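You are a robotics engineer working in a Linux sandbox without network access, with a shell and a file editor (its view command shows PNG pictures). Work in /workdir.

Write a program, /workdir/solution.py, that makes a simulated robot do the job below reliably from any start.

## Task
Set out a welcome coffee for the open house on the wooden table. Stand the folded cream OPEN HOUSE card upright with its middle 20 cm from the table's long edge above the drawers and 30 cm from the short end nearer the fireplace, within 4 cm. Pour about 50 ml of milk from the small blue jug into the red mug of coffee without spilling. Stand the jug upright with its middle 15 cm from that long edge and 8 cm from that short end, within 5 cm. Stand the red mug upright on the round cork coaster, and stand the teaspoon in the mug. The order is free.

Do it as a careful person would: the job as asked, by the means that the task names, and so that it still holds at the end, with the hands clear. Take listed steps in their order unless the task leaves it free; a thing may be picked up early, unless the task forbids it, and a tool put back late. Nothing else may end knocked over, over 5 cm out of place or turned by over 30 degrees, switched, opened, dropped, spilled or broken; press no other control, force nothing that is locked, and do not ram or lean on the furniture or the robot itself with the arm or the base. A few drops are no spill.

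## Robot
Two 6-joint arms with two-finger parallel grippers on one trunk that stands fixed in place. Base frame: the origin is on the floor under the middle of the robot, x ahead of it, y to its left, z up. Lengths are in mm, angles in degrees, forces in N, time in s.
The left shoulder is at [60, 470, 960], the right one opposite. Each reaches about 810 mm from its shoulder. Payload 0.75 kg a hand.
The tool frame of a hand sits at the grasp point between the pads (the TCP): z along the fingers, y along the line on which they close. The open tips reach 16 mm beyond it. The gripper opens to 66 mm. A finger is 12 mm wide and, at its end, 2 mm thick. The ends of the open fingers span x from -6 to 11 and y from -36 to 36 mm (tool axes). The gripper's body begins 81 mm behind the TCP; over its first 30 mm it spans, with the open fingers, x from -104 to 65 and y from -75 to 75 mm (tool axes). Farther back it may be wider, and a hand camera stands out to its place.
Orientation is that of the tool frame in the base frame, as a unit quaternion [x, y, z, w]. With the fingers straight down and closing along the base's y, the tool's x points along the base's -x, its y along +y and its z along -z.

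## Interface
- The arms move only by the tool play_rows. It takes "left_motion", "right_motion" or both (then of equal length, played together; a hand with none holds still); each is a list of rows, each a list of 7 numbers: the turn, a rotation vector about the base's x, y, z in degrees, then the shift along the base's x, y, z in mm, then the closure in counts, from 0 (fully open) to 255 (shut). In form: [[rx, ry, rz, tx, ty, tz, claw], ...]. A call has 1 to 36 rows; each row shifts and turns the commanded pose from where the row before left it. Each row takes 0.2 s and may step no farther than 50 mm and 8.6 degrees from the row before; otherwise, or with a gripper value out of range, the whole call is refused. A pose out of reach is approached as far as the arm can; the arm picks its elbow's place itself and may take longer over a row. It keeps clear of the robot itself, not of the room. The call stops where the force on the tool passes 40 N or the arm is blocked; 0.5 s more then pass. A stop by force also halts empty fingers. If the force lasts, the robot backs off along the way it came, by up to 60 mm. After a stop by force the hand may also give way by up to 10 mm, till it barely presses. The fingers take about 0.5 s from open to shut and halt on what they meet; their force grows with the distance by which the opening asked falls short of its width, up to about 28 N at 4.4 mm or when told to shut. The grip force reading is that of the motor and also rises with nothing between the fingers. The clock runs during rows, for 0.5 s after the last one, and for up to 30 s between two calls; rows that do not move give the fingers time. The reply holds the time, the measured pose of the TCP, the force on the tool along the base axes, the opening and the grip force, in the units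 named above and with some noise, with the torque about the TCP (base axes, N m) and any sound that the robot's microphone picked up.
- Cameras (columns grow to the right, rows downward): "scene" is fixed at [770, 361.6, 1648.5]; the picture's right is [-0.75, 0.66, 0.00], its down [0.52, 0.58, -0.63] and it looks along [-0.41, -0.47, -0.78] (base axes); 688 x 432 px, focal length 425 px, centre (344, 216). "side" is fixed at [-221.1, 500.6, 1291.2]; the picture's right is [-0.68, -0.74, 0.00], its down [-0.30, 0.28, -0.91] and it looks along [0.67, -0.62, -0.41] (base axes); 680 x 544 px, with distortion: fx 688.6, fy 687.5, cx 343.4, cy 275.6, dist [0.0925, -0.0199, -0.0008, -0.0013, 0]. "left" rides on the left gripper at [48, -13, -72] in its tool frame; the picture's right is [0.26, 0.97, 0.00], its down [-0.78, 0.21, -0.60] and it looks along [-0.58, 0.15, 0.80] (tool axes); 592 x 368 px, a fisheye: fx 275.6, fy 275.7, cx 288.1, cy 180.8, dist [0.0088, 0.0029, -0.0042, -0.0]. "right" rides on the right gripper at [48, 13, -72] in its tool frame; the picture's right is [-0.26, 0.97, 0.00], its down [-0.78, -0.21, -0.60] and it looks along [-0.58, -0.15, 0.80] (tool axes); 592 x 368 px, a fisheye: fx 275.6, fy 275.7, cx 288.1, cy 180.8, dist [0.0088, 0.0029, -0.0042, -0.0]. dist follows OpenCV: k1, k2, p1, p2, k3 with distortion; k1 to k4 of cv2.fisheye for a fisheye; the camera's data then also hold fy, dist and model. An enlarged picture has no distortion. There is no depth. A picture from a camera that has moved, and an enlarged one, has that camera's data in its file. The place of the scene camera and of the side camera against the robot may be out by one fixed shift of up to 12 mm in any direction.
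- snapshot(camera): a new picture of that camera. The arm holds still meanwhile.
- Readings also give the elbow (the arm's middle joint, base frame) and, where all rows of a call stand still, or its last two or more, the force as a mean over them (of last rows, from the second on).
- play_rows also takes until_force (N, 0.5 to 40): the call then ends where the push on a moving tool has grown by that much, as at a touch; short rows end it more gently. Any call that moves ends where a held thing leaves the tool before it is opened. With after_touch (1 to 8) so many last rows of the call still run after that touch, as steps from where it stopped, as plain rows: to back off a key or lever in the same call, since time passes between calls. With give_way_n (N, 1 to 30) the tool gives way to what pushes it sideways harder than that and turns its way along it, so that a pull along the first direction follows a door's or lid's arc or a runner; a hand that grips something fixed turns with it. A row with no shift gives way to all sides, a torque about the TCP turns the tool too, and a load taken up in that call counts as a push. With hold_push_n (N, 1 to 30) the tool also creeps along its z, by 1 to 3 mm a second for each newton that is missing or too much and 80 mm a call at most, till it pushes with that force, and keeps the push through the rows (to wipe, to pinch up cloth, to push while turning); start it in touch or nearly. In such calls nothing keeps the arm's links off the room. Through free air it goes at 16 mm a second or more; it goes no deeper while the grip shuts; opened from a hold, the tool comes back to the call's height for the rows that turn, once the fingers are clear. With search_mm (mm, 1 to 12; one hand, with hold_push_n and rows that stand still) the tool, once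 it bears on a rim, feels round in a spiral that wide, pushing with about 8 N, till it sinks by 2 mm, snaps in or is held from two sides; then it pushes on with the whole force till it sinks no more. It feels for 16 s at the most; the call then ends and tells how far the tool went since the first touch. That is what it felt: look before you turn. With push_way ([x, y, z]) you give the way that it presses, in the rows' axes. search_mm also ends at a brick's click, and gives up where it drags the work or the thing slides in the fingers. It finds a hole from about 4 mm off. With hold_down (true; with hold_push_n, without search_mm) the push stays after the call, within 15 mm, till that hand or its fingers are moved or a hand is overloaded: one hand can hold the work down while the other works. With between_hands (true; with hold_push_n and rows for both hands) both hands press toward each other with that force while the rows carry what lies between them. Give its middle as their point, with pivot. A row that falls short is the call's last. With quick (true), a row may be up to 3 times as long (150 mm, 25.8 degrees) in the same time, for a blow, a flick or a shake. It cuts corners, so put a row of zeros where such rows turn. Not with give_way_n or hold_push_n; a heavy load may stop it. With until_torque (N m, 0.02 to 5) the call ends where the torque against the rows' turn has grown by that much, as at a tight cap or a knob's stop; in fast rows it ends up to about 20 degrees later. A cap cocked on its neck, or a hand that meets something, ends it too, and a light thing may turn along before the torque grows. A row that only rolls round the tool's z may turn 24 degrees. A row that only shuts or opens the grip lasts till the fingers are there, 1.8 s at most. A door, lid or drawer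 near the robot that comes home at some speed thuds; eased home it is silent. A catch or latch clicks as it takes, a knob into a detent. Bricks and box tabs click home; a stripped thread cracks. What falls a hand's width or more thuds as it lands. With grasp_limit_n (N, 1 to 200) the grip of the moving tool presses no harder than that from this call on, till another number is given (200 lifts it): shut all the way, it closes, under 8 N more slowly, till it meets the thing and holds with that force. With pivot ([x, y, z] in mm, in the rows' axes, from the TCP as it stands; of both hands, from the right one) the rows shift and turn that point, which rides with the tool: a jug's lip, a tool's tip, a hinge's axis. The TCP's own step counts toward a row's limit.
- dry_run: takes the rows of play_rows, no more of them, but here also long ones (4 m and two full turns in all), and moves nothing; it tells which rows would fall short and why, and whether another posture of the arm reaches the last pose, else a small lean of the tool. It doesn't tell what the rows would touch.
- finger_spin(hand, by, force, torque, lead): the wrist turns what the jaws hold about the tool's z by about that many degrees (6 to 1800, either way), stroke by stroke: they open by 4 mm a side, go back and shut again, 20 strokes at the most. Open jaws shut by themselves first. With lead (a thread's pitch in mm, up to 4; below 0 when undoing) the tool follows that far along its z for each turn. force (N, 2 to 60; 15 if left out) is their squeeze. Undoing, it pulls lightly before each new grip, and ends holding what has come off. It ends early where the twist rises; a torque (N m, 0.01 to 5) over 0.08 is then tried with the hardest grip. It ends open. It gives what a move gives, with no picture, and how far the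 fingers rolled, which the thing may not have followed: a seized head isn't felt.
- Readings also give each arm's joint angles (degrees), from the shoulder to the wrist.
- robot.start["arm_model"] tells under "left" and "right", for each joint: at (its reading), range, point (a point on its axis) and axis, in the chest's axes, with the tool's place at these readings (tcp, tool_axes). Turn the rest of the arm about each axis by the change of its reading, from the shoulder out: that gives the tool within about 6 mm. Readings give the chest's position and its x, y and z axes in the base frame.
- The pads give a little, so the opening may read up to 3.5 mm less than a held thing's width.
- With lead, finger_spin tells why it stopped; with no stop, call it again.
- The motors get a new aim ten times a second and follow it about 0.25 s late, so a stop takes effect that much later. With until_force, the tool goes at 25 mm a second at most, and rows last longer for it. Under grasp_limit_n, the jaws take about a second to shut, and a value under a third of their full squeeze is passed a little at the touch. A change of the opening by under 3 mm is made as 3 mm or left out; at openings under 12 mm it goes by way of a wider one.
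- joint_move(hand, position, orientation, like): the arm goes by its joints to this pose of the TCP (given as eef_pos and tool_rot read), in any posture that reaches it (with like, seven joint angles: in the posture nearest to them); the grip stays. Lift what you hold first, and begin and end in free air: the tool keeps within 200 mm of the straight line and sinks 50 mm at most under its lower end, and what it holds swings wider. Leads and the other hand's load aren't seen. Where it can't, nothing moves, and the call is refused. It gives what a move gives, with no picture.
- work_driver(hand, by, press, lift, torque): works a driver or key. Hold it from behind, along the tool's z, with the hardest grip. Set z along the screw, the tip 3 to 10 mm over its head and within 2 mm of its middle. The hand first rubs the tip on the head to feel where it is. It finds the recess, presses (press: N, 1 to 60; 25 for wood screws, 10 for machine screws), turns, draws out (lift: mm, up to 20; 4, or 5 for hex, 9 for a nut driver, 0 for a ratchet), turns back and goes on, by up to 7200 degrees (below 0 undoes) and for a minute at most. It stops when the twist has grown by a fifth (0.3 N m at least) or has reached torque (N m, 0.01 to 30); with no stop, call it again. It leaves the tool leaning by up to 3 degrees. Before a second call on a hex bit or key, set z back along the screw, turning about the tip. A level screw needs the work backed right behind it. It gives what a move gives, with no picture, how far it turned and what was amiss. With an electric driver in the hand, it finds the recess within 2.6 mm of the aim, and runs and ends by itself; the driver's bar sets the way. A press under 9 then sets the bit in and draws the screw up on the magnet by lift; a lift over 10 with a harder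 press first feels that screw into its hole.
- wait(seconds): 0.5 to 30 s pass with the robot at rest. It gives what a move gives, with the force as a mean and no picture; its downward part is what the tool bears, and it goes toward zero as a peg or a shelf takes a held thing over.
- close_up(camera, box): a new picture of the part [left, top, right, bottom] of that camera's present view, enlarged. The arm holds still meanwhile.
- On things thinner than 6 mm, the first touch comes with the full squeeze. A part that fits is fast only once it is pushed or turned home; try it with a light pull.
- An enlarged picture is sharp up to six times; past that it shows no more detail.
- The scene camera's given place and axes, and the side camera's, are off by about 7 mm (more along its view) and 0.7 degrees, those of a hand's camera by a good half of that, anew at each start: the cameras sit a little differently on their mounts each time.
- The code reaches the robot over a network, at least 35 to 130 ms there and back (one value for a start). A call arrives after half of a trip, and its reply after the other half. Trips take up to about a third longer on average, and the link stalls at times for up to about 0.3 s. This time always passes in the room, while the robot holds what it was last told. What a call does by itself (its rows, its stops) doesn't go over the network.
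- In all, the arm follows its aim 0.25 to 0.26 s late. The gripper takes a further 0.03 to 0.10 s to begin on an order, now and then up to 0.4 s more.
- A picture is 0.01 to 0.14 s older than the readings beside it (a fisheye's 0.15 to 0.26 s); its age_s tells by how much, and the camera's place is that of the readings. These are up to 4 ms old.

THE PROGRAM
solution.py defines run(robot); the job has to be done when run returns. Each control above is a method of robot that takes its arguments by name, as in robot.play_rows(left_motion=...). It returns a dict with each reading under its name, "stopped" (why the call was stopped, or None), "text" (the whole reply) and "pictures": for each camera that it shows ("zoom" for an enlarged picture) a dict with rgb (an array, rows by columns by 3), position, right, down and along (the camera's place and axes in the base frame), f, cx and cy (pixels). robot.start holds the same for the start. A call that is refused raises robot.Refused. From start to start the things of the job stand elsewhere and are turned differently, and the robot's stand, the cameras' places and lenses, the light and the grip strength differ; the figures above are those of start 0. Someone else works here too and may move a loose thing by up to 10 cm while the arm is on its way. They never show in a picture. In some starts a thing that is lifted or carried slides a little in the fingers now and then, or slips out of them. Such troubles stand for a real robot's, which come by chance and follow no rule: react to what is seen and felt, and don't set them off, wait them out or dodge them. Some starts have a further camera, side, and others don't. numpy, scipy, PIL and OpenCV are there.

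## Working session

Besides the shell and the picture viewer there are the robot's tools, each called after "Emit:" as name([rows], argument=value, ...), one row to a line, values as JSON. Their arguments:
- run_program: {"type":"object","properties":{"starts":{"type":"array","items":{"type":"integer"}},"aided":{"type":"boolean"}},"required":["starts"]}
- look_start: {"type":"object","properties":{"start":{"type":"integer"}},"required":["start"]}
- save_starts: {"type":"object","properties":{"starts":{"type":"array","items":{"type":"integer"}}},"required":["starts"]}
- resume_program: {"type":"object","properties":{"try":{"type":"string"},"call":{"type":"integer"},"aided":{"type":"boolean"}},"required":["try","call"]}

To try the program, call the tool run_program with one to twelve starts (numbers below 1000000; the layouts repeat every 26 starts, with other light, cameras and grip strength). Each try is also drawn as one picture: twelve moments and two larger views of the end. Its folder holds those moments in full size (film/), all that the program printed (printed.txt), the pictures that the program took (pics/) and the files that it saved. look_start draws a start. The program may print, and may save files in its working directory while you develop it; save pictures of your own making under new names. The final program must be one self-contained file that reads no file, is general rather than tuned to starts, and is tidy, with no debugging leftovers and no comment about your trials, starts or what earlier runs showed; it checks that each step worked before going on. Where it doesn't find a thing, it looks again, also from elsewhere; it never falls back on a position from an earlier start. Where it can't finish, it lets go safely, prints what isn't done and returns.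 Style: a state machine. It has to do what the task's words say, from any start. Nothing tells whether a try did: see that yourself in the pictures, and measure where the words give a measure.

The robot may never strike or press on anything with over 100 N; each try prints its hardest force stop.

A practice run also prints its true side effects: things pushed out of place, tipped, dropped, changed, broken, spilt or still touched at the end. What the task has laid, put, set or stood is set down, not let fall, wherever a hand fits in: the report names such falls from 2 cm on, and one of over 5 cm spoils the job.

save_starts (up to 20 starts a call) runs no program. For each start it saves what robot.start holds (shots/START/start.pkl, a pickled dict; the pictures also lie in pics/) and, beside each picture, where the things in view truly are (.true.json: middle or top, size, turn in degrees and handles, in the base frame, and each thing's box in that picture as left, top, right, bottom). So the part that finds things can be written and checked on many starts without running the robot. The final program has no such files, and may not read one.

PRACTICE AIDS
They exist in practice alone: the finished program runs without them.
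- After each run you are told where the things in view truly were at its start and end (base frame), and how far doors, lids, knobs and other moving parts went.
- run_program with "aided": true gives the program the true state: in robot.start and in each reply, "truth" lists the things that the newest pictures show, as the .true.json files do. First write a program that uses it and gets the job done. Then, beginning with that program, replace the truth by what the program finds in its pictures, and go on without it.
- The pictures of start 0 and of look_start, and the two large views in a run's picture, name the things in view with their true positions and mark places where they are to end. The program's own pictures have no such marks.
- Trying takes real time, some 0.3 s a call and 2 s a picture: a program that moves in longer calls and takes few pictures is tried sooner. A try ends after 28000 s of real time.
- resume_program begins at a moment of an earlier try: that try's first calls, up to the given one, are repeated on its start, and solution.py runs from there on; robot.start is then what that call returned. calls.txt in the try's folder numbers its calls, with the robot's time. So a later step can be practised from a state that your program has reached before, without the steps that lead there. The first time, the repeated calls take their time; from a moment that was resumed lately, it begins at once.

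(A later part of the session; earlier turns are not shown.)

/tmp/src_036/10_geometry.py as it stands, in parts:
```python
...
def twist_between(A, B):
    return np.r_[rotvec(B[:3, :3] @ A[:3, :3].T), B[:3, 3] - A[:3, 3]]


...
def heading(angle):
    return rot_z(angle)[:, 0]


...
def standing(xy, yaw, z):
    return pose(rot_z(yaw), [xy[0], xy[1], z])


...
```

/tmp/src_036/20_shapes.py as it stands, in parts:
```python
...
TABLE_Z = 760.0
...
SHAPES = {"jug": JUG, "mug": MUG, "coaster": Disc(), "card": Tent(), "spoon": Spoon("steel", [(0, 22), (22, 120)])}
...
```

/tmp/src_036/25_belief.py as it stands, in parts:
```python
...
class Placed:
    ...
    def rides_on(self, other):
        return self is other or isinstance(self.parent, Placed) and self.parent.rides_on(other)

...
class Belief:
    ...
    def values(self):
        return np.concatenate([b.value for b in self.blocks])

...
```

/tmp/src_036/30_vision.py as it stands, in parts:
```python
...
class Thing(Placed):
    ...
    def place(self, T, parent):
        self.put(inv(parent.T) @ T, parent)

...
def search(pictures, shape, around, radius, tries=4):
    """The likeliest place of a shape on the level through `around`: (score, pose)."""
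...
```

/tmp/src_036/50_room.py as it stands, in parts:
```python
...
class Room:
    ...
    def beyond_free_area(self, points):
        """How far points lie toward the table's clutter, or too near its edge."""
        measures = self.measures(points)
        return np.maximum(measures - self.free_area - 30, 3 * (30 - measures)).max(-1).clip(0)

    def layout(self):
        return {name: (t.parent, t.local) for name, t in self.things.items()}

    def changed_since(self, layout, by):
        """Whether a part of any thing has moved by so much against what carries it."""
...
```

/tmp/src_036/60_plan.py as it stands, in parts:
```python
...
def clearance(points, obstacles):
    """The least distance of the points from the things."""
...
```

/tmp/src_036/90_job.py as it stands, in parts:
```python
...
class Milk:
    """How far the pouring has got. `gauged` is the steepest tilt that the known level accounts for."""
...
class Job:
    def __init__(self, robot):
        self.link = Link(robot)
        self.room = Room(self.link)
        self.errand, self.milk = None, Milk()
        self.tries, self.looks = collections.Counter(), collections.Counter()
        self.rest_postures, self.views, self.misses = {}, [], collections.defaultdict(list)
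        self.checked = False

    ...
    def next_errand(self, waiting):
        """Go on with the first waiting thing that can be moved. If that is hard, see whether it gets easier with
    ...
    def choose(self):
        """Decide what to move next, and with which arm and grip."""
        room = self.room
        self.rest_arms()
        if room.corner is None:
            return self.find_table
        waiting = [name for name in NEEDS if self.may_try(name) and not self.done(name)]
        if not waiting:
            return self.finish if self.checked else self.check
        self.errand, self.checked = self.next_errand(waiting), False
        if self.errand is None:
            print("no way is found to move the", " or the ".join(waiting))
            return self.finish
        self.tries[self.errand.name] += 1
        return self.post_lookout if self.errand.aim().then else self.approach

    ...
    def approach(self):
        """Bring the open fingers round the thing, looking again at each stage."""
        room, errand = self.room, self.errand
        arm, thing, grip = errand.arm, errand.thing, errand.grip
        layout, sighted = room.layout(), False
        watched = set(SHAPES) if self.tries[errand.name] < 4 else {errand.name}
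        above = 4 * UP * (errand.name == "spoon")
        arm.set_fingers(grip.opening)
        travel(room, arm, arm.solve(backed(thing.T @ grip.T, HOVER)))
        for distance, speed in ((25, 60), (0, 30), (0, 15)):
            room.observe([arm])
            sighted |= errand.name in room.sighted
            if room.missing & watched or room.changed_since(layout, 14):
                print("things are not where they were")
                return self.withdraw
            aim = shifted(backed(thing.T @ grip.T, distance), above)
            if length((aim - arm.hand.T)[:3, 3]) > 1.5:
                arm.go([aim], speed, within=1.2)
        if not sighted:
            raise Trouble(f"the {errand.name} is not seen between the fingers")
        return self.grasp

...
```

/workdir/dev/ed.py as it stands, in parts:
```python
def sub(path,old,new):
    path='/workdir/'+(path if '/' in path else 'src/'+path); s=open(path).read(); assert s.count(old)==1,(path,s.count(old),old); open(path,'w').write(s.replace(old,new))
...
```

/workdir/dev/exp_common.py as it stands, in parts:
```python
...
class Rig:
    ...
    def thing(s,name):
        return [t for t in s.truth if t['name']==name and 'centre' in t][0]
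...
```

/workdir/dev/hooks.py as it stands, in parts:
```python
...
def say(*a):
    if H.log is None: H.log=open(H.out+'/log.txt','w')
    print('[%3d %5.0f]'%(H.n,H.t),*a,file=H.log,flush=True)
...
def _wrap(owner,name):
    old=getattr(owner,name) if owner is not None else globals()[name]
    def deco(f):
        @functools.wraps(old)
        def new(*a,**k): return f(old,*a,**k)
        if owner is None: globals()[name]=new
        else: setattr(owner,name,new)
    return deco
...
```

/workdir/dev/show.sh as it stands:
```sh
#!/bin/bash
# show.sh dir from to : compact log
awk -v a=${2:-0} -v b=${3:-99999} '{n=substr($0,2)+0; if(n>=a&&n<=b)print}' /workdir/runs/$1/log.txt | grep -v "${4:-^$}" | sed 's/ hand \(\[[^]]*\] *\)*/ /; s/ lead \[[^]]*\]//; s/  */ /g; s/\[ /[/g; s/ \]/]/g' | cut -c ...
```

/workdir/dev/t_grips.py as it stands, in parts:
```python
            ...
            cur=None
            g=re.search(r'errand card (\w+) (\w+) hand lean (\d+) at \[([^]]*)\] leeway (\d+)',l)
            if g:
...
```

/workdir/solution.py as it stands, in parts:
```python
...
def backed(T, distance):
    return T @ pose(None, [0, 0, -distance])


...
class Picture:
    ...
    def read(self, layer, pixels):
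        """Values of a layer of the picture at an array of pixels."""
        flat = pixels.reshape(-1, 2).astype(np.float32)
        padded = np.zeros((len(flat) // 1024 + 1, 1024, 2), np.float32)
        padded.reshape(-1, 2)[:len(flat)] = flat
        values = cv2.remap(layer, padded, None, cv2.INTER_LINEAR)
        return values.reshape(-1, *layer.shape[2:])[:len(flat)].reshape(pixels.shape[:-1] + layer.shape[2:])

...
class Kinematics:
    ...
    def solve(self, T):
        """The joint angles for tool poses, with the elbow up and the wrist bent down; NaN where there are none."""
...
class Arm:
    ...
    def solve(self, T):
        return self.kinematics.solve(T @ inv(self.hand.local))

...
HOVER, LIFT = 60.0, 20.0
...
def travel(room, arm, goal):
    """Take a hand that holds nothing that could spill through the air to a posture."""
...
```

Emit:
run_program(starts=[387,390,395,397,402,404])

```text
start 387: the program ran to its end; ended at 846 s after 740 calls; force stops 0; side effects: none; picture: runs/037_start387/film.png
truly, at the start (base frame, mm): open house sign middle [614.0, 80.0, 788.0], turned 120.0 degrees; milk jug middle [289.0, 284.0, 810.0], turned -51.0 degrees; mug middle [442.0, 84.0, 807.0], turned -13.0 degrees; coaster top [453.0, 269.0, 766.0], turned 45.0 degrees; teaspoon middle [431.0, 375.0, 767.0], turned 135.0 degrees; coffee mug top [424.0, 88.0, 767.0], turned -13.0 degrees; coaster middle [453.0, 269.0, 763.0], turned 45.0 degrees
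truly, at the end (base frame, mm): open house sign middle [545.0, 187.0, 788.0], turned 121.0 degrees; milk jug middle [350.0, 302.0, 810.0], turned -121.0 degrees; mug middle [473.0, 269.0, 813.0], turned -1.0 degrees; coaster top [453.0, 268.0, 766.0], turned 45.0 degrees; teaspoon middle [468.0, 271.0, 832.0], turned -179.0 degrees; coffee mug top [455.0, 270.0, 773.0], turned -1.0 degrees; sign-in sheet middle [603.0, 448.0, 763.0], its own corners [[428.0, 426.0, 763.0], [581.0, 273.0, 764.0], [778.0, 470.0, 764.0], [626.0, 623.0, 764.0]], 100% lying open; clipboard middle [615.0, 460.0, 769.0], turned 45.0 degrees; coaster middle [453.0, 268.0, 763.0], turned 45.0 degrees
truly, parts that move: left table drawer slides from 0 (shut) to 330 (open) mm: 0 at the start, 0 to 0 on the way, 0 at the end; red zero key slides from 0 (shut) to 6 (open) mm: -0 at the start, -0 to -0 on the way, -0 at the end; clipboard clip turns from -6 (shut) to 28 (open) degrees: -4.5 at the start, -4.5 to -4.5 on the way, -4.5 at the end; ink pad lid turns from 0 (shut) to 178 (open) degrees: 178 at the start, 178 to 178 on the way, 178 at the end; tens wheel turns from -10 (shut) to 334 (open) degrees: -0 at the start, -0 to -0 on the way, -0 at the end; count key slides from 0 (shut) to 6 (open) mm: -0 at the start, -0 to -0 on the way, -0 at the end; ones wheel turns from -10 (shut) to 334 (open) degrees: -0 at the start, -0 to -0 on the way, -0 at the end
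inspect: the left arm was stopped: injected
withdraw: the left arm was stopped: injected
pour: the left arm was stopped: injected
carry: the left arm was stopped: injected
approach: the left arm was stopped: injected
approach: the left arm was stopped: injected
approach: the left arm was stopped: injected
withdraw: the left arm was stopped: injected
straighten: the left arm was stopped: injected
withdraw: the left arm was stopped: injected
The coffee is set out (49 ml of milk poured)

start 390: the program ran to its end; ended at 1314 s after 973 calls; force stops 0; side effects: none; picture: runs/037_start390/film.png
truly, at the start (base frame, mm): open house sign middle [566.0, -91.0, 788.0], turned 117.0 degrees; milk jug middle [381.0, 126.0, 810.0], turned 45.0 degrees; mug middle [454.0, 41.0, 807.0], turned 135.0 degrees; coaster top [523.0, 127.0, 766.0], turned 45.0 degrees; teaspoon middle [502.0, 233.0, 767.0], turned 135.0 degrees; coffee mug top [467.0, 28.0, 767.0], turned 135.0 degrees; coaster middle [523.0, 127.0, 763.0], turned 45.0 degrees; sign-in sheet middle [674.0, 307.0, 763.0], its own corners [[499.0, 285.0, 763.0], [652.0, 132.0, 764.0], [849.0, 329.0, 764.0], [697.0, 482.0, 764.0]], 100% lying open
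truly, at the end (base frame, mm): open house sign middle [628.0, 47.0, 788.0], turned 120.0 degrees; milk jug middle [419.0, 162.0, 810.0], turned -135.0 degrees; mug middle [542.0, 127.0, 813.0], turned 1.0 degrees; coaster top [524.0, 127.0, 766.0], turned 45.0 degrees; teaspoon middle [519.0, 134.0, 830.0], turned -51.0 degrees; coffee mug top [524.0, 127.0, 773.0], turned 1.0 degrees
truly, parts that move: clipboard clip turns from -6 (shut) to 28 (open) degrees: -4.5 at the start, -4.5 to -4.5 on the way, -4.5 at the end; left table drawer slides from 0 (shut) to 330 (open) mm: 0 at the start, 0 to 0 on the way, 0 at the end; ink pad lid turns from 0 (shut) to 178 (open) degrees: 178 at the start, 178 to 178 on the way, 178 at the end; red zero key slides from 0 (shut) to 6 (open) mm: -0 at the start, -0 to -0 on the way, -0 at the end; count key slides from 0 (shut) to 6 (open) mm: -0 at the start, -0 to -0 on the way, -0 at the end; tens wheel turns from -10 (shut) to 334 (open) degrees: -0 at the start, -0 to -0 on the way, -0 at the end; ones wheel turns from -10 (shut) to 334 (open) degrees: -0 at the start, -0 to -0 on the way, -0 at the end
inspect: the left arm was stopped: injected
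approach: the left arm was stopped: injected
approach: the left arm was stopped: injected
approach: the left arm was stopped: injected
approach: the left arm was stopped: injected
carry: the left arm was stopped: injected
pour: the left arm was stopped: injected
carry: there is no way on for the jug
carry: there is no way on for the jug
approach: the left arm was stopped: injected
approach: the left arm was stopped: injected
approach: the left arm was stopped: injected
lower: the right arm was stopped: injected
The coffee is set out (50 ml of milk poured)

start 395: the program ran to its end; ended at 946 s after 869 calls; force stops 0; side effects: none; picture: runs/037_start395/film.png
truly, at the start (base frame, mm): open house sign middle [533.0, -60.0, 788.0], turned 23.0 degrees; milk jug middle [310.0, 197.0, 810.0], turned 45.0 degrees; mug middle [392.0, 75.0, 807.0], turned -48.0 degrees; coaster top [453.0, 198.0, 766.0], turned 45.0 degrees; teaspoon middle [431.0, 304.0, 767.0], turned 135.0 degrees; coffee mug top [380.0, 88.0, 767.0], turned -48.0 degrees; coaster middle [453.0, 198.0, 763.0], turned 45.0 degrees; sign-in sheet middle [603.0, 377.0, 763.0], its own corners [[428.0, 355.0, 763.0], [581.0, 202.0, 764.0], [779.0, 399.0, 764.0], [626.0, 552.0, 764.0]], 100% lying open; clipboard middle [615.0, 389.0, 769.0], turned 45.0 degrees
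truly, at the end (base frame, mm): open house sign middle [528.0, 105.0, 788.0], turned 30.0 degrees; milk jug middle [347.0, 227.0, 810.0], turned -119.0 degrees; mug middle [471.0, 197.0, 813.0], turned 0.0 degrees; coaster top [453.0, 198.0, 766.0], turned 45.0 degrees; teaspoon middle [461.0, 201.0, 830.0], turned -159.0 degrees; coffee mug top [453.0, 197.0, 773.0], turned 0.0 degrees
truly, parts that move: clipboard clip turns from -6 (shut) to 28 (open) degrees: -4.5 at the start, -4.5 to -4.5 on the way, -4.5 at the end; left table drawer slides from 0 (shut) to 330 (open) mm: 0 at the start, 0 to 0 on the way, 0 at the end; ink pad lid turns from 0 (shut) to 178 (open) degrees: 178 at the start, 178 to 178 on the way, 178 at the end; red zero key slides from 0 (shut) to 6 (open) mm: -0 at the start, -0 to -0 on the way, -0 at the end; count key slides from 0 (shut) to 6 (open) mm: -0 at the start, -0 to -0 on the way, -0 at the end; tens wheel turns from -10 (shut) to 334 (open) degrees: -0 at the start, -0 to -0 on the way, -0 at the end; ones wheel turns from -10 (shut) to 334 (open) degrees: -0 at the start, -0 to -0 on the way, -0 at the end; left number wheel turns from 0 (shut) to 360 (open) degrees: 0 at the start, 0 to 0 on the way, 0 at the end
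survey: the right arm was stopped: injected
lift: the left arm was stopped: injected
lower: the left arm was stopped: injected
carry: the left arm was stopped: injected
carry: the left arm was stopped: injected
withdraw: the left arm was stopped: injected
inspect: the left arm was stopped: injected
pour: the left arm was stopped: injected
straighten: the left arm was stopped: injected
lower: the left arm was stopped: injected
pour: the left arm was stopped: injected
recover: the right arm was stopped: injected
approach: the left arm was stopped: injected
straighten: the left arm was stopped: injected
The coffee is set out (53 ml of milk poured)

start 397: the program ran to its end; ended at 808 s after 708 calls; force stops 0; side effects: none; picture: runs/037_start397/film.png
truly, at the start (base frame, mm): open house sign middle [383.0, -368.0, 788.0], turned 159.0 degrees; milk jug middle [313.0, -42.0, 810.0], turned -3.0 degrees; mug middle [314.0, -205.0, 807.0], turned -102.0 degrees; coaster top [460.0, -180.0, 766.0], turned 0.0 degrees; teaspoon middle [520.0, -90.0, 767.0], turned 90.0 degrees; coffee mug top [318.0, -187.0, 767.0], turned -102.0 degrees
truly, at the end (base frame, mm): open house sign middle [471.0, -302.0, 788.0], turned 165.0 degrees; milk jug middle [411.0, -83.0, 810.0], turned -165.0 degrees; mug middle [459.0, -199.0, 813.0], turned -90.0 degrees; coaster top [460.0, -180.0, 766.0], turned 0.0 degrees; teaspoon middle [463.0, -189.0, 830.0], turned 118.0 degrees; coffee mug top [459.0, -181.0, 773.0], turned -90.0 degrees; red zero key middle [569.0, -559.0, 783.0], slid to -0.0 (shut 0.0, open 6.0); count key middle [569.0, -592.0, 783.0], slid to -0.0 (shut 0.0, open 6.0); tens wheel middle [611.0, -572.0, 792.0], turned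 to -0.0 degrees (shut -10.0, open 334.0); ones wheel middle [611.0, -587.0, 792.0], turned to -0.0 degrees (shut -10.0, open 334.0); visitor counter middle [592.0, -580.0, 785.0], turned 0.0 degrees; left number wheel middle [579.0, -681.0, 790.0], turned to 0.0 degrees (shut 0.0, open 360.0); middle number wheel middle [579.0, -700.0, 790.0], turned to 0.0 degrees (shut 0.0, open 360.0); right number wheel middle [579.0, -719.0, 790.0], turned to 0.0 degrees (shut 0.0, open 360.0); pen middle [630.0, -495.0, 765.0], turned 4.0 degrees; visitor card middle [600.0, -390.0, 760.0], its own corners [[562.0, -327.0, 760.0], [562.0, -454.0, 760.0], [638.0, -454.0, 760.0], [638.0, -327.0, 760.0]], 100% lying open
truly, parts that move: red zero key slides from 0 (shut) to 6 (open) mm: -0 at the start, -0 to -0 on the way, -0 at the end; count key slides from 0 (shut) to 6 (open) mm: -0 at the start, -0 to -0 on the way, -0 at the end; ones wheel turns from -10 (shut) to 334 (open) degrees: -0 at the start, -0 to -0 on the way, -0 at the end; left number wheel turns from 0 (shut) to 360 (open) degrees: 0 at the start, 0 to 0 on the way, 0 at the end; middle number wheel turns from 0 (shut) to 360 (open) degrees: 0 at the start, 0 to 0 on the way, 0 at the end; right number wheel turns from 0 (shut) to 360 (open) degrees: 0 at the start, 0 to 0 on the way, 0 at the end; left table drawer slides from 0 (shut) to 330 (open) mm: 0 at the start, 0 to 0 on the way, 0 at the end; clipboard clip turns from -6 (shut) to 28 (open) degrees: -4.5 at the start, -4.5 to -4.5 on the way, -4.5 at the end
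lift: the right arm was stopped: injected
lower: the right arm was stopped: injected
lower: the right arm was stopped: injected
lift: the right arm was stopped: injected
lower: the right arm was stopped: injected
inspect: the right arm was stopped: injected
carry: the right arm was stopped: injected
The coffee is set out (51 ml of milk poured)

start 402: the program ran to its end; ended at 620 s after 516 calls; force stops 0; side effects: none; picture: runs/037_start402/film.png
truly, at the start (base frame, mm): open house sign middle [482.0, -13.0, 788.0], turned -67.0 degrees; milk jug middle [310.0, 197.0, 810.0], turned 45.0 degrees; mug middle [366.0, 90.0, 807.0], turned -166.0 degrees; coaster top [453.0, 198.0, 766.0], turned 45.0 degrees; teaspoon middle [431.0, 304.0, 767.0], turned 135.0 degrees; coffee mug top [383.0, 95.0, 767.0], turned -166.0 degrees; coaster middle [453.0, 198.0, 763.0], turned 45.0 degrees
truly, at the end (base frame, mm): open house sign middle [548.0, 115.0, 788.0], turned -75.0 degrees; milk jug middle [353.0, 232.0, 810.0], turned -121.0 degrees; mug middle [456.0, 217.0, 813.0], turned 74.0 degrees; coaster top [453.0, 197.0, 766.0], turned 45.0 degrees; teaspoon middle [448.0, 213.0, 832.0], turned -76.0 degrees; coffee mug top [451.0, 199.0, 773.0], turned 74.0 degrees; sign-in sheet middle [603.0, 377.0, 763.0], its own corners [[428.0, 355.0, 763.0], [581.0, 202.0, 764.0], [779.0, 399.0, 764.0], [626.0, 552.0, 764.0]], 100% lying open
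truly, parts that move: clipboard clip turns from -6 (shut) to 28 (open) degrees: -4.5 at the start, -4.5 to -4.5 on the way, -4.5 at the end; left table drawer slides from 0 (shut) to 330 (open) mm: 0 at the start, 0 to 0 on the way, 0 at the end; ink pad lid turns from 0 (shut) to 178 (open) degrees: 178 at the start, 178 to 178 on the way, 178 at the end; red zero key slides from 0 (shut) to 6 (open) mm: -0 at the start, -0 to -0 on the way, -0 at the end; tens wheel turns from -10 (shut) to 334 (open) degrees: -0 at the start, -0 to -0 on the way, -0 at the end; ones wheel turns from -10 (shut) to 334 (open) degrees: -0 at the start, -0 to -0 on the way, -0 at the end; count key slides from 0 (shut) to 6 (open) mm: -0 at the start, -0 to -0 on the way, -0 at the end
The coffee is set out (51 ml of milk poured)

start 404: the program ran to its end; ended at 700 s after 533 calls; force stops 0; side effects: none; picture: runs/037_start404/film.png
truly, at the start (base frame, mm): open house sign middle [569.0, -88.0, 788.0], turned -25.0 degrees; milk jug middle [266.0, 226.0, 810.0], turned 44.0 degrees; mug middle [475.0, 4.0, 807.0], turned -125.0 degrees; coaster top [453.0, 198.0, 766.0], turned 45.0 degrees; teaspoon middle [431.0, 304.0, 767.0], turned 135.0 degrees; coffee mug top [485.0, 18.0, 767.0], turned -125.0 degrees; coaster middle [453.0, 198.0, 763.0], turned 45.0 degrees
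truly, at the end (base frame, mm): open house sign middle [544.0, 106.0, 788.0], turned 61.0 degrees; milk jug middle [350.0, 228.0, 810.0], turned -105.0 degrees; mug middle [471.0, 197.0, 813.0], turned 0.0 degrees; coaster top [453.0, 198.0, 766.0], turned 45.0 degrees; teaspoon middle [461.0, 205.0, 831.0], turned -124.0 degrees; coffee mug top [453.0, 197.0, 773.0], turned 0.0 degrees
truly, parts that move: clipboard clip turns from -6 (shut) to 28 (open) degrees: -4.5 at the start, -4.5 to -4.5 on the way, -4.5 at the end; ink pad lid turns from 0 (shut) to 178 (open) degrees: 178 at the start, 178 to 178 on the way, 178 at the end; left table drawer slides from 0 (shut) to 330 (open) mm: 0 at the start, 0 to 0 on the way, 0 at the end; red zero key slides from 0 (shut) to 6 (open) mm: -0 at the start, -0 to -0 on the way, -0 at the end; count key slides from 0 (shut) to 6 (open) mm: -0 at the start, -0 to -0 on the way, -0 at the end; left number wheel turns from 0 (shut) to 360 (open) degrees: 0 at the start, 0 to 0 on the way, 0 at the end; middle number wheel turns from 0 (shut) to 360 (open) degrees: 0 at the start, 0 to 0 on the way, 0 at the end; tens wheel turns from -10 (shut) to 334 (open) degrees: -0 at the start, -0 to -0 on the way, -0 at the end
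survey: the right arm was stopped: injected
withdraw: the left arm was stopped: injected
withdraw: the left arm was stopped: injected
lower: the right arm was stopped: injected
The coffee is set out (50 ml of milk poured)
```

```bash
cd /workdir; grep -n 'errand\|TROUBLE' runs/037_start390/log.txt | sed 's/ hand lean/ lean/; s/  */ /g' | cut -c1-140; n=$(grep -m1 'no way on' runs/037_start390/log.txt | sed 's/^\[ *\([0-9]*\).*/\1/'); dev/show.sh 037_start390 $((n-45)) $((n+40)) ' fit \| go ' | cut -c1-170
```

```text
29:[ 74 153] errand spoon left aim lean 0 at [89.9 0. 16. ] leeway 11 move 26 2 s
67:[142 269] TROUBLE the left arm was stopped: injected
73:[146 274] errand mug left aside_aim lean 15 at [ 27.3 -25.4 88.6] leeway 17 move 437 14 s
114:[213 370] errand card left aim lean 58 at [39.9 0. 45.2] leeway 9 move 8 21 s
123:[233 414] TROUBLE the left arm was stopped: injected
134:[243 425] errand card left aim lean 58 at [39.9 0. 45.2] leeway 9 move 8 16 s
138:[246 449] TROUBLE the left arm was stopped: injected
149:[256 463] errand card left aim lean 58 at [39.9 0. 45.2] leeway 9 move 8 21 s
189:[322 552] errand mug left aim lean 15 at [-31.2 -19.9 90.3] leeway 24 move 0 3 s
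193:[324 560] TROUBLE the left arm was stopped: injected
204:[334 570] errand mug left aim lean 15 at [-31.2 -19.9 90.3] leeway 24 move 0 3 s
214:[352 593] TROUBLE the left arm was stopped: injected
225:[362 604] errand mug left aim lean 15 at [-31.2 -19.9 90.3] leeway 24 move 0 3 s
265:[423 675] errand jug left aim lean 10 at [ 19. -21.4 89.2] leeway 22 move 24 3 s
288:[466 728] TROUBLE the left arm was stopped: injected
322:[547 807] TROUBLE the left arm was stopped: injected
354:[609 869] errand jug left aim lean 20 at [24.8 14.5 87.9] leeway 15 move 23 2 s
383:[676 942] TROUBLE there is no way on for the jug
388:[682 945] TROUBLE there is no way on for the jug
415:[728 1000] errand jug left aim lean 20 at [24.8 14.5 87.9] leeway 29 move 23 3 s
423:[739 1019] TROUBLE the left arm was stopped: injected
434:[751 1037] errand jug left aim lean 20 at [24.8 14.5 87.9] leeway 30 move 23 2 s
442:[762 1059] TROUBLE the left arm was stopped: injected
453:[774 1079] errand jug left aim lean 20 at [24.8 14.5 87.9] leeway 29 move 23 2 s
466:[802 1117] TROUBLE the left arm was stopped: injected
477:[814 1139] errand jug left aim lean 20 at [24.8 14.5 87.9] leeway 29 move 23 3 s
541:[955 1288] TROUBLE the right arm was stopped: injected
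[634 905] obs l 
[646 917] obs l 
[646 917] == grasp jug cpu 181
[647 919] fingers (0, 200) -> 6.1
[647 919] == lift jug cpu 181
[659 929] obs lr HELD jug slid [0.7 1.8 -3.3 0.1 2.7 -0.9] lean 3.3 low 21.7 w 6.1 tips 2.4 
[659 929] == carry jug cpu 182
[668 936] obs lr HELD jug slid [0. 0.2 0.1 0.5 -0.2 0.4] lean 1.6 low 22.3 w 6.1 tips 2.3 
[676 942] obs lr HELD jug slid [-2. 6.9 5.9 12.1 0.2 4.] lean 7.2 low 21.3 w 5.1 tips 2.3 
[676 942] == carry jug cpu 184
[676 942] TROUBLE there is no way on for the jug
[676 942] == recover jug cpu 184
[682 945] obs lr HELD jug slid [-0.1 0.2 0.1 0.3 -0. 0.3] lean 7.5 low 21.2 w 5.1 tips 2.3 
[682 945] == carry jug cpu 185
[682 945] TROUBLE there is no way on for the jug
[682 945] == recover jug cpu 185
[688 948] obs lr HELD jug slid [0.1 0. 0. 0. -0.1 -0.1] lean 7.5 low 21.4 w 5.1 tips 2.3 
[688 948] == carry jug cpu 186
[696 955] obs lr HELD jug slid [0. -0.1 0.2 -0. 0.1 -0.4] lean 3.7 low 20.4 w 5.1 tips 2.3 
[705 962] obs lr HELD jug slid [-0. 0.1 -0. 0.1 0. 0.] lean 0.4 low 19.3 w 5.1 tips 2.2 
[705 962] == lower jug cpu 188
[716 972] obs lr HELD jug slid [1. -0.5 0.5 -0.4 -1.5 -0.7] lean 0.8 low -0.2 w 5.1 tips 2.1 
[716 972] == release jug cpu 189
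[716 972] == withdraw jug cpu 189
```

```bash
cd /workdir; python - <<'E'
import glob,re
for d in sorted(glob.glob('runs/02[4-9]_*')+glob.glob('runs/030_*')+glob.glob('runs/03[4-7]_*')):
    st=''
    out=[]
    for l in open(d+'/log.txt'):
        m=re.search(r'== (\w+) (\w*)',l)
        if m: st=m.group(1)+' '+m.group(2)
        m=re.search(r'seek (\w+) True (\S+) -> (\S+) \[([^]]*)\]',l)
        if m and st.startswith(('approach','post_look','carry','pour','lower','lift')):
            v=[float(x) for x in m.group(4).split()]
            s=(v[3]**2+v[4]**2)**.5
            if s>22 and float(m.group(3))>0.8: out.append('%s %.0fmm %.0f° in %s'%(m.group(1),s,v[2],st))
    if out: print(d[5:],out[:3])
E
```

```text
026_start269 ['card 91mm 10° in approach card']
028_start276 ['card 89mm 1° in approach card']
029_start301 ['card 52mm -4° in approach card']
030_start316 ['card 94mm -1° in approach card']
035_start366 ['card 79mm -35° in approach card']
035_start367 ['card 103mm 3° in approach card']
035_start383 ['card 63mm 5° in approach card']
```

```bash
cd /workdir; for f in $(grep -l 'not where they were' runs/0[123]*/printed.txt); do d=$(dirname $f); echo "$d: $(awk '/== /{s=$0} /seek/{k=$0} /== withdraw/{if(p ~ /== approach/ && t !~ /TROUBLE/) print p, "|", k} {if($0 ~ /== /) p=$0; t=$0}' $d/log.txt | sed 's/  */ /g; s/cpu [0-9]*//' | cut -c1-150 | head -2)"; done 2>/dev/null | tail -20
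```

```text
runs/020_start52: [ 70 132] == approach mug  | [ 90 181] seek spoon True 0.36 -> 0.75 [ -0. -0. -91.9 -116. 92. 0. ]
[657 845] == approach card  | [677 872] seek card False 0.81 -> 0.81 [0. 0. 0. 0. 0. 0.]
runs/022_start218: [ 68 112] == approach spoon  | [ 76 157] seek card False 1.46 -> 1.46 [0. 0. 0. 0. 0. 0.]
[ 86 171] == approach spoon  | [ 94 178] seek card False 1.46 -> 1.46 [0. 0. 0. 0. 0. 0.]
runs/022_start68: [195 301] == approach card  | [203 324] seek card True -0.01 -> 1.91 [ -0.1 0.2 -2.3 -32. 72. -0.1]
runs/023_start222: [212 370] == approach card  | [221 399] seek card True 0.02 -> 1.06 [ -0.1 0. 0.1 48. -88. -0. ]
runs/023_start52: [334 580] == approach card  | [342 608] seek card True -0.03 -> 0.83 [ -0. 0. -3.3 68. -52. -0.1]
runs/024_start269: [ 70 98] == approach spoon  | [ 78 137] seek spoon True 0.61 -> 1.92 [ -0. 0. 7.4 -20. 4. 0. ]
runs/026_start269: [124 202] == approach card  | [132 209] seek card True -0.06 -> 1.15 [ -0. -0.1 9.9 60. -68. -0.1] lean 0.0 z 0.0
runs/027_start272: [122 215] == approach card  | [130 237] seek card True 0.00 -> 0.24 [ -0.1 0.1 -30.4 -124. -196. -0.1] lean 0.0 z 0.0
runs/028_start276: [316 493] == approach card  | [322 500] seek card True -0.01 -> 0.86 [ 0. 0. 1. 40. -80. -0.] lean 0.0 z 0.0
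runs/028_start297: [107 199] == approach card  | [123 214] seek card True 0.36 -> 0.39 [ 0.1 -0. 177.3 4. 0. -0.1] lean 0.0 z 0.0
[130 223] == approach card  | [146 237] seek card True 0.37 -> 0.39 [ 0.1 -0. 177. 4. 0. -0.1] lean 0.0 z 0.0
runs/029_start301: [221 337] == approach card  | [230 352] seek card True 0.04 -> 1.75 [ -0. 0. -3.7 -52. -4. -0.1] lean 0.0 z -0.0
runs/030_start316: [193 306] == approach card  | [201 315] seek card True 0.02 -> 1.32 [ 0. 0. -1.3 -92. 20. -0.1] lean 0.0 z 0.0
runs/033_start35: [ 66 98] == approach card  | [ 74 149] seek card True 0.11 -> 0.94 [ -0. 0. 8.8 40. -28. -0. ] lean 0.0 z -0.0
runs/034_start336: [419 529] == approach jug  | [427 535] seek card False 1.56 -> 1.56 [0. 0. 0. 0. 0. 0.] lean 0.2 z -0.0
runs/035_start366: [210 341] == approach card  | [218 351] seek card True 0.07 -> 1.55 [ -0. 0. -35.3 -40. 68. -0.1] lean 0.0 z 0.0
runs/035_start367: [257 383] == approach card  | [265 403] seek card True -0.07 -> 0.90 [ -0.1 0.1 3. 84. -60. -0.1] lean 0.0 z -0.0
runs/035_start383: [229 336] == approach card  | [237 364] seek card True 0.15 -> 1.56 [ -0. -0. 5. -52. 36. -0.2] lean 0.0 z -0.0
```

```bash
cd /workdir/dev; cat > t_tmp.py <<'E'
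from ed import *
f='90_job.py'
sub(f,'''        self.errand, self.milk = None, Milk()
''','''        self.errand, self.planned_for, self.milk = None, None, Milk()
''')
sub(f,'''        self.errand, self.checked = self.next_errand(waiting), False
''','''        self.errand, self.planned_for, self.checked = self.next_errand(waiting), room.layout(), False
''')
sub(f,'''        layout, sighted = room.layout(), False
        watched = set(SHAPES) if self.tries[errand.name] < 4 else {errand.name}
''','''        watched, sighted = set(SHAPES) if self.tries[errand.name] < 4 else {errand.name}, False
''')
sub(f,'''room.changed_since(layout, 14)''','''room.changed_since(self.planned_for, 14)''')
E
python t_tmp.py; cd ..; cat > dev/movetest.py <<'E'


# believe each thing elsewhere once, just before it is wanted
_rng=np.random.default_rng(int(time.time())); _moved=set()
def _displace(job,name):
    room=job.room; t=room.things[name]
    for k in range(400):
        T=standing(t.at+_rng.uniform(45,100)*heading(_rng.uniform(0,360)),t.yaw+_rng.uniform(-35,35),TABLE_Z)
        trial=Thing(SHAPES[name],T); others=[o for o in room.things.values() if not o.rides_on(t)]
        if room.beyond_free_area(trial.cloud).max()<25 and clearance(trial.cloud,others)>15 and clearance(np.vstack([o.cloud for o in others]),[trial])>15:
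            say('DISPLACED',name,twist_between(t.T,T)); print('displaced',name); t.place(T,room.table); return
@_wrap(Job,'next_errand')
def _(old,job,waiting):
    name=waiting[0]
    if name=='mug' and 'coaster' not in _moved and _rng.random()<0.5: name='coaster'
    if name!='card' and name not in _moved:
        _moved.add(name); _displace(job,name)
    return old(job,waiting)
E
./build.sh dev/hooks.py dev/movetest.py
```

```text
2587 solution.py
```

Emit:
run_program(starts=[405,406,407,408,401])

```text
start 405: the program ran to its end; ended at 741 s after 576 calls; force stops 0; side effects: none; picture: runs/038_start405/film.png
truly, at the start (base frame, mm): open house sign middle [549.0, 53.0, 788.0], turned 13.0 degrees; milk jug middle [310.0, 267.0, 810.0], turned 45.0 degrees; mug middle [371.0, 160.0, 807.0], turned 14.0 degrees; coaster top [453.0, 269.0, 766.0], turned 45.0 degrees; teaspoon middle [431.0, 375.0, 767.0], turned 135.0 degrees; coaster middle [453.0, 269.0, 763.0], turned 45.0 degrees
truly, at the end (base frame, mm): open house sign middle [547.0, 190.0, 788.0], turned 30.0 degrees; milk jug middle [348.0, 303.0, 810.0], turned -119.0 degrees; mug middle [472.0, 274.0, 813.0], turned 16.0 degrees; coaster top [453.0, 268.0, 766.0], turned 45.0 degrees; teaspoon middle [464.0, 272.0, 830.0], turned -165.0 degrees; coffee mug top [455.0, 269.0, 773.0], turned 16.0 degrees; sign-in sheet middle [603.0, 448.0, 763.0], its own corners [[428.0, 426.0, 763.0], [581.0, 273.0, 764.0], [778.0, 470.0, 764.0], [626.0, 623.0, 764.0]], 100% lying open; clipboard middle [615.0, 460.0, 769.0], turned 45.0 degrees; coaster middle [453.0, 268.0, 763.0], turned 45.0 degrees
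truly, parts that move: left table drawer slides from 0 (shut) to 330 (open) mm: 0 at the start, 0 to 0 on the way, 0 at the end; clipboard clip turns from -6 (shut) to 28 (open) degrees: -4.5 at the start, -4.5 to -4.5 on the way, -4.5 at the end; ink pad lid turns from 0 (shut) to 178 (open) degrees: 178 at the start, 178 to 178 on the way, 178 at the end; red zero key slides from 0 (shut) to 6 (open) mm: -0 at the start, -0 to -0 on the way, -0 at the end; count key slides from 0 (shut) to 6 (open) mm: -0 at the start, -0 to -0 on the way, -0 at the end; ones wheel turns from -10 (shut) to 334 (open) degrees: -0 at the start, -0 to -0 on the way, -0 at the end; left number wheel turns from 0 (shut) to 360 (open) degrees: 0 at the start, 0 to 0 on the way, 0 at the end
displaced spoon
things are not where they were
displaced jug
things are not where they were
The coffee is set out (50 ml of milk poured)

start 406: the program ran to its end; ended at 949 s after 711 calls; force stops 0; side effects: none; picture: runs/038_start406/film.png
truly, at the start (base frame, mm): open house sign middle [583.0, 20.0, 788.0], turned -111.0 degrees; host's table top [1004.0, -57.0, 760.0], turned 45.0 degrees; milk jug middle [270.0, 182.0, 810.0], turned -149.0 degrees; mug middle [377.0, 69.0, 807.0], turned 127.0 degrees; coaster top [453.0, 198.0, 766.0], turned 45.0 degrees; teaspoon middle [431.0, 304.0, 767.0], turned 135.0 degrees; coffee mug top [388.0, 55.0, 767.0], turned 127.0 degrees; sign-in sheet middle [603.0, 377.0, 763.0], its own corners [[428.0, 355.0, 763.0], [581.0, 202.0, 764.0], [779.0, 399.0, 764.0], [626.0, 552.0, 764.0]], 100% lying open; clipboard middle [615.0, 389.0, 769.0], turned 45.0 degrees; coaster middle [453.0, 198.0, 763.0], turned 45.0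 degrees; clipboard clip middle [705.0, 478.0, 775.0], turned to -4.5 degrees (shut -6.0, open 28.0)
truly, at the end (base frame, mm): open house sign middle [543.0, 109.0, 788.0], turned -135.0 degrees; milk jug middle [351.0, 233.0, 810.0], turned -120.0 degrees; mug middle [450.0, 216.0, 813.0], turned 106.0 degrees; coaster top [454.0, 200.0, 766.0], turned 45.0 degrees; teaspoon middle [465.0, 199.0, 831.0], turned -177.0 degrees; coffee mug top [455.0, 199.0, 773.0], turned 106.0 degrees
truly, parts that move: clipboard clip turns from -6 (shut) to 28 (open) degrees: -4.5 at the start, -4.5 to -4.5 on the way, -4.5 at the end; red zero key slides from 0 (shut) to 6 (open) mm: -0 at the start, -0 to -0 on the way, -0 at the end; left table drawer slides from 0 (shut) to 330 (open) mm: 0 at the start, 0 to 0 on the way, 0 at the end; ink pad lid turns from 0 (shut) to 178 (open) degrees: 178 at the start, 178 to 178 on the way, 178 at the end; tens wheel turns from -10 (shut) to 334 (open) degrees: -0 at the start, -0 to -0 on the way, -0 at the end; count key slides from 0 (shut) to 6 (open) mm: -0 at the start, -0 to -0 on the way, -0 at the end; ones wheel turns from -10 (shut) to 334 (open) degrees: -0 at the start, -0 to -0 on the way, -0 at the end; key box lid turns from 0 (shut) to 110 (open) degrees: -0 at the start, -0 to -0 on the way, -0 at the end
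displaced spoon
things are not where they were
the mug has slid in the fingers
things are not where they were
carry: the right arm was stopped: stopped in row 8 (right hand): the held thing left the tool; the commanded pose is now the measured one
displaced jug
things are not where they were
the jug has slid in the fingers
The coffee is set out (50 ml of milk poured)

start 407: the program ran to its end; ended at 751 s after 544 calls; force stops 0; side effects: none; picture: runs/038_start407/film.png
truly, at the start (base frame, mm): open house sign middle [487.0, -23.0, 788.0], turned -145.0 degrees; milk jug middle [302.0, 200.0, 810.0], turned 46.0 degrees; mug middle [376.0, 89.0, 807.0], turned -30.0 degrees; coaster top [453.0, 198.0, 766.0], turned 45.0 degrees; teaspoon middle [431.0, 304.0, 767.0], turned 135.0 degrees; coffee mug top [361.0, 98.0, 767.0], turned -30.0 degrees; sign-in sheet middle [603.0, 377.0, 763.0], its own corners [[428.0, 355.0, 763.0], [581.0, 202.0, 764.0], [778.0, 399.0, 764.0], [626.0, 552.0, 764.0]], 100% lying open; coaster middle [453.0, 198.0, 763.0], turned 45.0 degrees; clipboard middle [615.0, 389.0, 769.0], turned 45.0 degrees
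truly, at the end (base frame, mm): open house sign middle [533.0, 103.0, 788.0], turned -150.0 degrees; milk jug middle [354.0, 232.0, 810.0], turned -120.0 degrees; mug middle [471.0, 193.0, 813.0], turned -14.0 degrees; coaster top [453.0, 198.0, 766.0], turned 45.0 degrees; teaspoon middle [466.0, 199.0, 832.0], turned 177.0 degrees; coffee mug top [454.0, 197.0, 773.0], turned -14.0 degrees
truly, parts that move: left table drawer slides from 0 (shut) to 330 (open) mm: 0 at the start, 0 to 0 on the way, 0 at the end; clipboard clip turns from -6 (shut) to 28 (open) degrees: -4.5 at the start, -4.5 to -4.5 on the way, -4.5 at the end; red zero key slides from 0 (shut) to 6 (open) mm: -0 at the start, -0 to -0 on the way, -0 at the end; ink pad lid turns from 0 (shut) to 178 (open) degrees: 178 at the start, 178 to 178 on the way, 178 at the end; count key slides from 0 (shut) to 6 (open) mm: -0 at the start, -0 to -0 on the way, -0 at the end; left number wheel turns from 0 (shut) to 360 (open) degrees: 0 at the start, 0 to 0 on the way, 0 at the end; tens wheel turns from -10 (shut) to 334 (open) degrees: -0 at the start, -0 to -0 on the way, -0 at the end
displaced spoon
things are not where they were
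displaced jug
things are not where they were
The coffee is set out (52 ml of milk poured)

start 408: the program ran to its end; ended at 781 s after 600 calls; force stops 0; side effects: none; picture: runs/038_start408/film.png
truly, at the start (base frame, mm): open house sign middle [564.0, -1.0, 788.0], turned 0.0 degrees; milk jug middle [268.0, 192.0, 810.0], turned 109.0 degrees; mug middle [369.0, 69.0, 807.0], turned -28.0 degrees; coaster top [453.0, 198.0, 766.0], turned 45.0 degrees; teaspoon middle [431.0, 304.0, 767.0], turned 135.0 degrees; coffee mug top [353.0, 77.0, 767.0], turned -28.0 degrees; coaster middle [453.0, 198.0, 763.0], turned 45.0 degrees; sign-in sheet middle [603.0, 377.0, 763.0], its own corners [[428.0, 355.0, 763.0], [581.0, 202.0, 764.0], [778.0, 399.0, 764.0], [626.0, 552.0, 764.0]], 100% lying open; clipboard middle [615.0, 389.0, 769.0], turned 45.0 degrees
truly, at the end (base frame, mm): open house sign middle [547.0, 104.0, 788.0], turned 13.0 degrees; milk jug middle [349.0, 229.0, 810.0], turned -120.0 degrees; mug middle [470.0, 192.0, 813.0], turned -15.0 degrees; coaster top [453.0, 197.0, 766.0], turned 45.0 degrees; teaspoon middle [465.0, 195.0, 832.0], turned 176.0 degrees; coffee mug top [452.0, 197.0, 773.0], turned -15.0 degrees
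truly, parts that move: clipboard clip turns from -6 (shut) to 28 (open) degrees: -4.5 at the start, -4.5 to -4.5 on the way, -4.5 at the end; left table drawer slides from 0 (shut) to 330 (open) mm: 0 at the start, 0 to 0 on the way, 0 at the end; ink pad lid turns from 0 (shut) to 178 (open) degrees: 178 at the start, 178 to 178 on the way, 178 at the end; red zero key slides from 0 (shut) to 6 (open) mm: -0 at the start, -0 to -0 on the way, -0 at the end; count key slides from 0 (shut) to 6 (open) mm: -0 at the start, -0 to -0 on the way, -0 at the end; ones wheel turns from -10 (shut) to 334 (open) degrees: -0 at the start, -0 to -0 on the way, -0 at the end; left number wheel turns from 0 (shut) to 360 (open) degrees: 0 at the start, 0 to 0 on the way, 0 at the end; middle number wheel turns from 0 (shut) to 360 (open) degrees: 0 at the start, 0 to 0 on the way, 0 at the end
displaced spoon
things are not where they were
things are not where they were
displaced jug
things are not where they were
The coffee is set out (50 ml of milk poured)

start 401: the program ran to its end; ended at 659 s after 552 calls; force stops 0; side effects: none; picture: runs/038_start401/film.png
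truly, at the start (base frame, mm): open house sign middle [323.0, -362.0, 788.0], turned -177.0 degrees; milk jug middle [356.0, -56.0, 810.0], turned 14.0 degrees; mug middle [341.0, -188.0, 807.0], turned -107.0 degrees; coaster top [460.0, -180.0, 766.0], turned 0.0 degrees; teaspoon middle [520.0, -90.0, 767.0], turned 90.0 degrees; coffee mug top [346.0, -171.0, 767.0], turned -107.0 degrees; coaster middle [460.0, -180.0, 763.0], turned 0.0 degrees
truly, at the end (base frame, mm): open house sign middle [470.0, -300.0, 788.0], turned -179.0 degrees; milk jug middle [417.0, -72.0, 810.0], turned 106.0 degrees; mug middle [457.0, -198.0, 813.0], turned -104.0 degrees; coaster top [461.0, -180.0, 766.0], turned 0.0 degrees; teaspoon middle [465.0, -188.0, 830.0], turned 115.0 degrees; coffee mug top [461.0, -181.0, 773.0], turned -104.0 degrees; count key middle [569.0, -592.0, 783.0], slid to -0.0 (shut 0.0, open 6.0); tens wheel middle [611.0, -572.0, 792.0], turned to -0.0 degrees (shut -10.0, open 334.0); ones wheel middle [611.0, -587.0, 792.0], turned to -0.0 degrees (shut -10.0, open 334.0); visitor counter middle [592.0, -580.0, 785.0], turned 0.0 degrees; left number wheel middle [579.0, -681.0, 790.0], turned to 0.0 degrees (shut 0.0, open 360.0); middle number wheel middle [579.0, -700.0, 790.0], turned to 0.0 degrees (shut 0.0, open 360.0); pen middle [630.0, -495.0, 765.0], turned 4.0 degrees; visitor card middle [600.0, -390.0, 760.0], its own corners [[562.0, -327.0, 760.0], [562.0, -454.0, 760.0], [638.0, -454.0, 760.0], [638.0, -327.0, 760.0]], 100% lying open
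truly, parts that move: count key slides from 0 (shut) to 6 (open) mm: -0 at the start, -0 to -0 on the way, -0 at the end; left number wheel turns from 0 (shut) to 360 (open) degrees: 0 at the start, 0 to 0 on the way, 0 at the end; left table drawer slides from 0 (shut) to 330 (open) mm: 0 at the start, 0 to 0 on the way, 0 at the end; clipboard clip turns from -6 (shut) to 28 (open) degrees: -4.5 at the start, -4.5 to -4.5 on the way, -4.5 at the end; ink pad lid turns from 0 (shut) to 178 (open) degrees: 178 at the start, 178 to 178 on the way, 178 at the end; red zero key slides from 0 (shut) to 6 (open) mm: -0 at the start, -0 to -0 on the way, -0 at the end; middle number wheel turns from 0 (shut) to 360 (open) degrees: 0 at the start, 0 to 0 on the way, 0 at the end; right number wheel turns from 0 (shut) to 360 (open) degrees: 0 at the start, 0 to 0 on the way, 0 at the end
displaced coaster
things are not where they were
displaced mug
things are not where they were
displaced jug
things are not where they were
The coffee is set out (51 ml of milk poured)
```

```bash
cd /workdir/dev; cat > t_tmp.py <<'E'
from ed import *
f='90_job.py'
sub(f,'''        self.errand, self.planned_for, self.milk = None, None, Milk()
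''','''        self.errand, self.planned_layout, self.milk = None, None, Milk()
''')
sub(f,'''        self.errand, self.planned_for, self.checked = self.next_errand(waiting), room.layout(), False
''','''        self.errand, self.planned_layout, self.checked = self.next_errand(waiting), room.layout(), False
''')
sub(f,'''        watched, sighted = set(SHAPES) if self.tries[errand.name] < 4 else {errand.name}, False
''','''        watched = set(SHAPES) if self.tries[errand.name] < 4 else {errand.name}
''')
sub(f,'''        travel(room, arm, arm.solve(backed(thing.T @ grip.T, HOVER)))
''','''        travel(room, arm, arm.solve(backed(thing.T @ grip.T, HOVER)))
        sighted = False
''')
sub(f,'''room.changed_since(self.planned_for, 14)''','''room.changed_since(self.planned_layout, 14)''')
E
python t_tmp.py; cd ..; ./build.sh; cp -r src /tmp/src_039; awk 'length>120' solution.py | wc -l; python - <<'E'
import ast,re,collections
s=open('/workdir/solution.py').read(); t=ast.parse(s)
names=collections.Counter(re.findall(r'[A-Za-z_]\w*',s))
defs=[n.name for n in ast.walk(t) if isinstance(n,(ast.FunctionDef,ast.ClassDef))]
stores=[n.id for n in ast.walk(t) if isinstance(n,ast.Name) and isinstance(n.ctx,ast.Store)]+[n.attr for n in ast.walk(t) if isinstance(n,ast.Attribute) and isinstance(n.ctx,ast.Store)]
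imps=[(a.asname or a.name) for n in ast.walk(t) if isinstance(n,(ast.Import,ast.ImportFrom)) for a in n.names]
print('used once:',sorted({d for d in defs+stores+imps if names[d]<2}))
for f in ast.walk(t):
    if isinstance(f,ast.FunctionDef):
        st={n.id for n in ast.walk(f) if isinstance(n,ast.Name) and isinstance(n.ctx,ast.Store)}|{a.arg for a in f.args.args}
        ld={n.id for n in ast.walk(f) if isinstance(n,ast.Name) and isinstance(n.ctx,ast.Load)}
        u=st-ld-{'_','self'}
        if u: print(f.name,u)
print(re.findall(r'open\(|pickle|truth|imwrite|imread|sleep|start \d|trial run|debug',s))
E
grep -n 'print(' solution.py; tail -5 solution.py
```

```text
2427 solution.py
0
used once: []
[]
1936:                print(f"{state.__name__}: {trouble}")
2162:            print(f"the {name} is not to be found")
2189:            print("the table's corner is not to be found")
2208:            print("no way is found to move the", " or the ".join(waiting))
2248:                print("things are not where they were")
2353:        print(f"the {self.errand.name} has slid in the fingers")
2423:        print(f"{outcome} ({self.milk.poured:.0f} ml of milk poured)")
        print(f"{outcome} ({self.milk.poured:.0f} ml of milk poured)")


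def run(robot):
    Job(robot).run()
```

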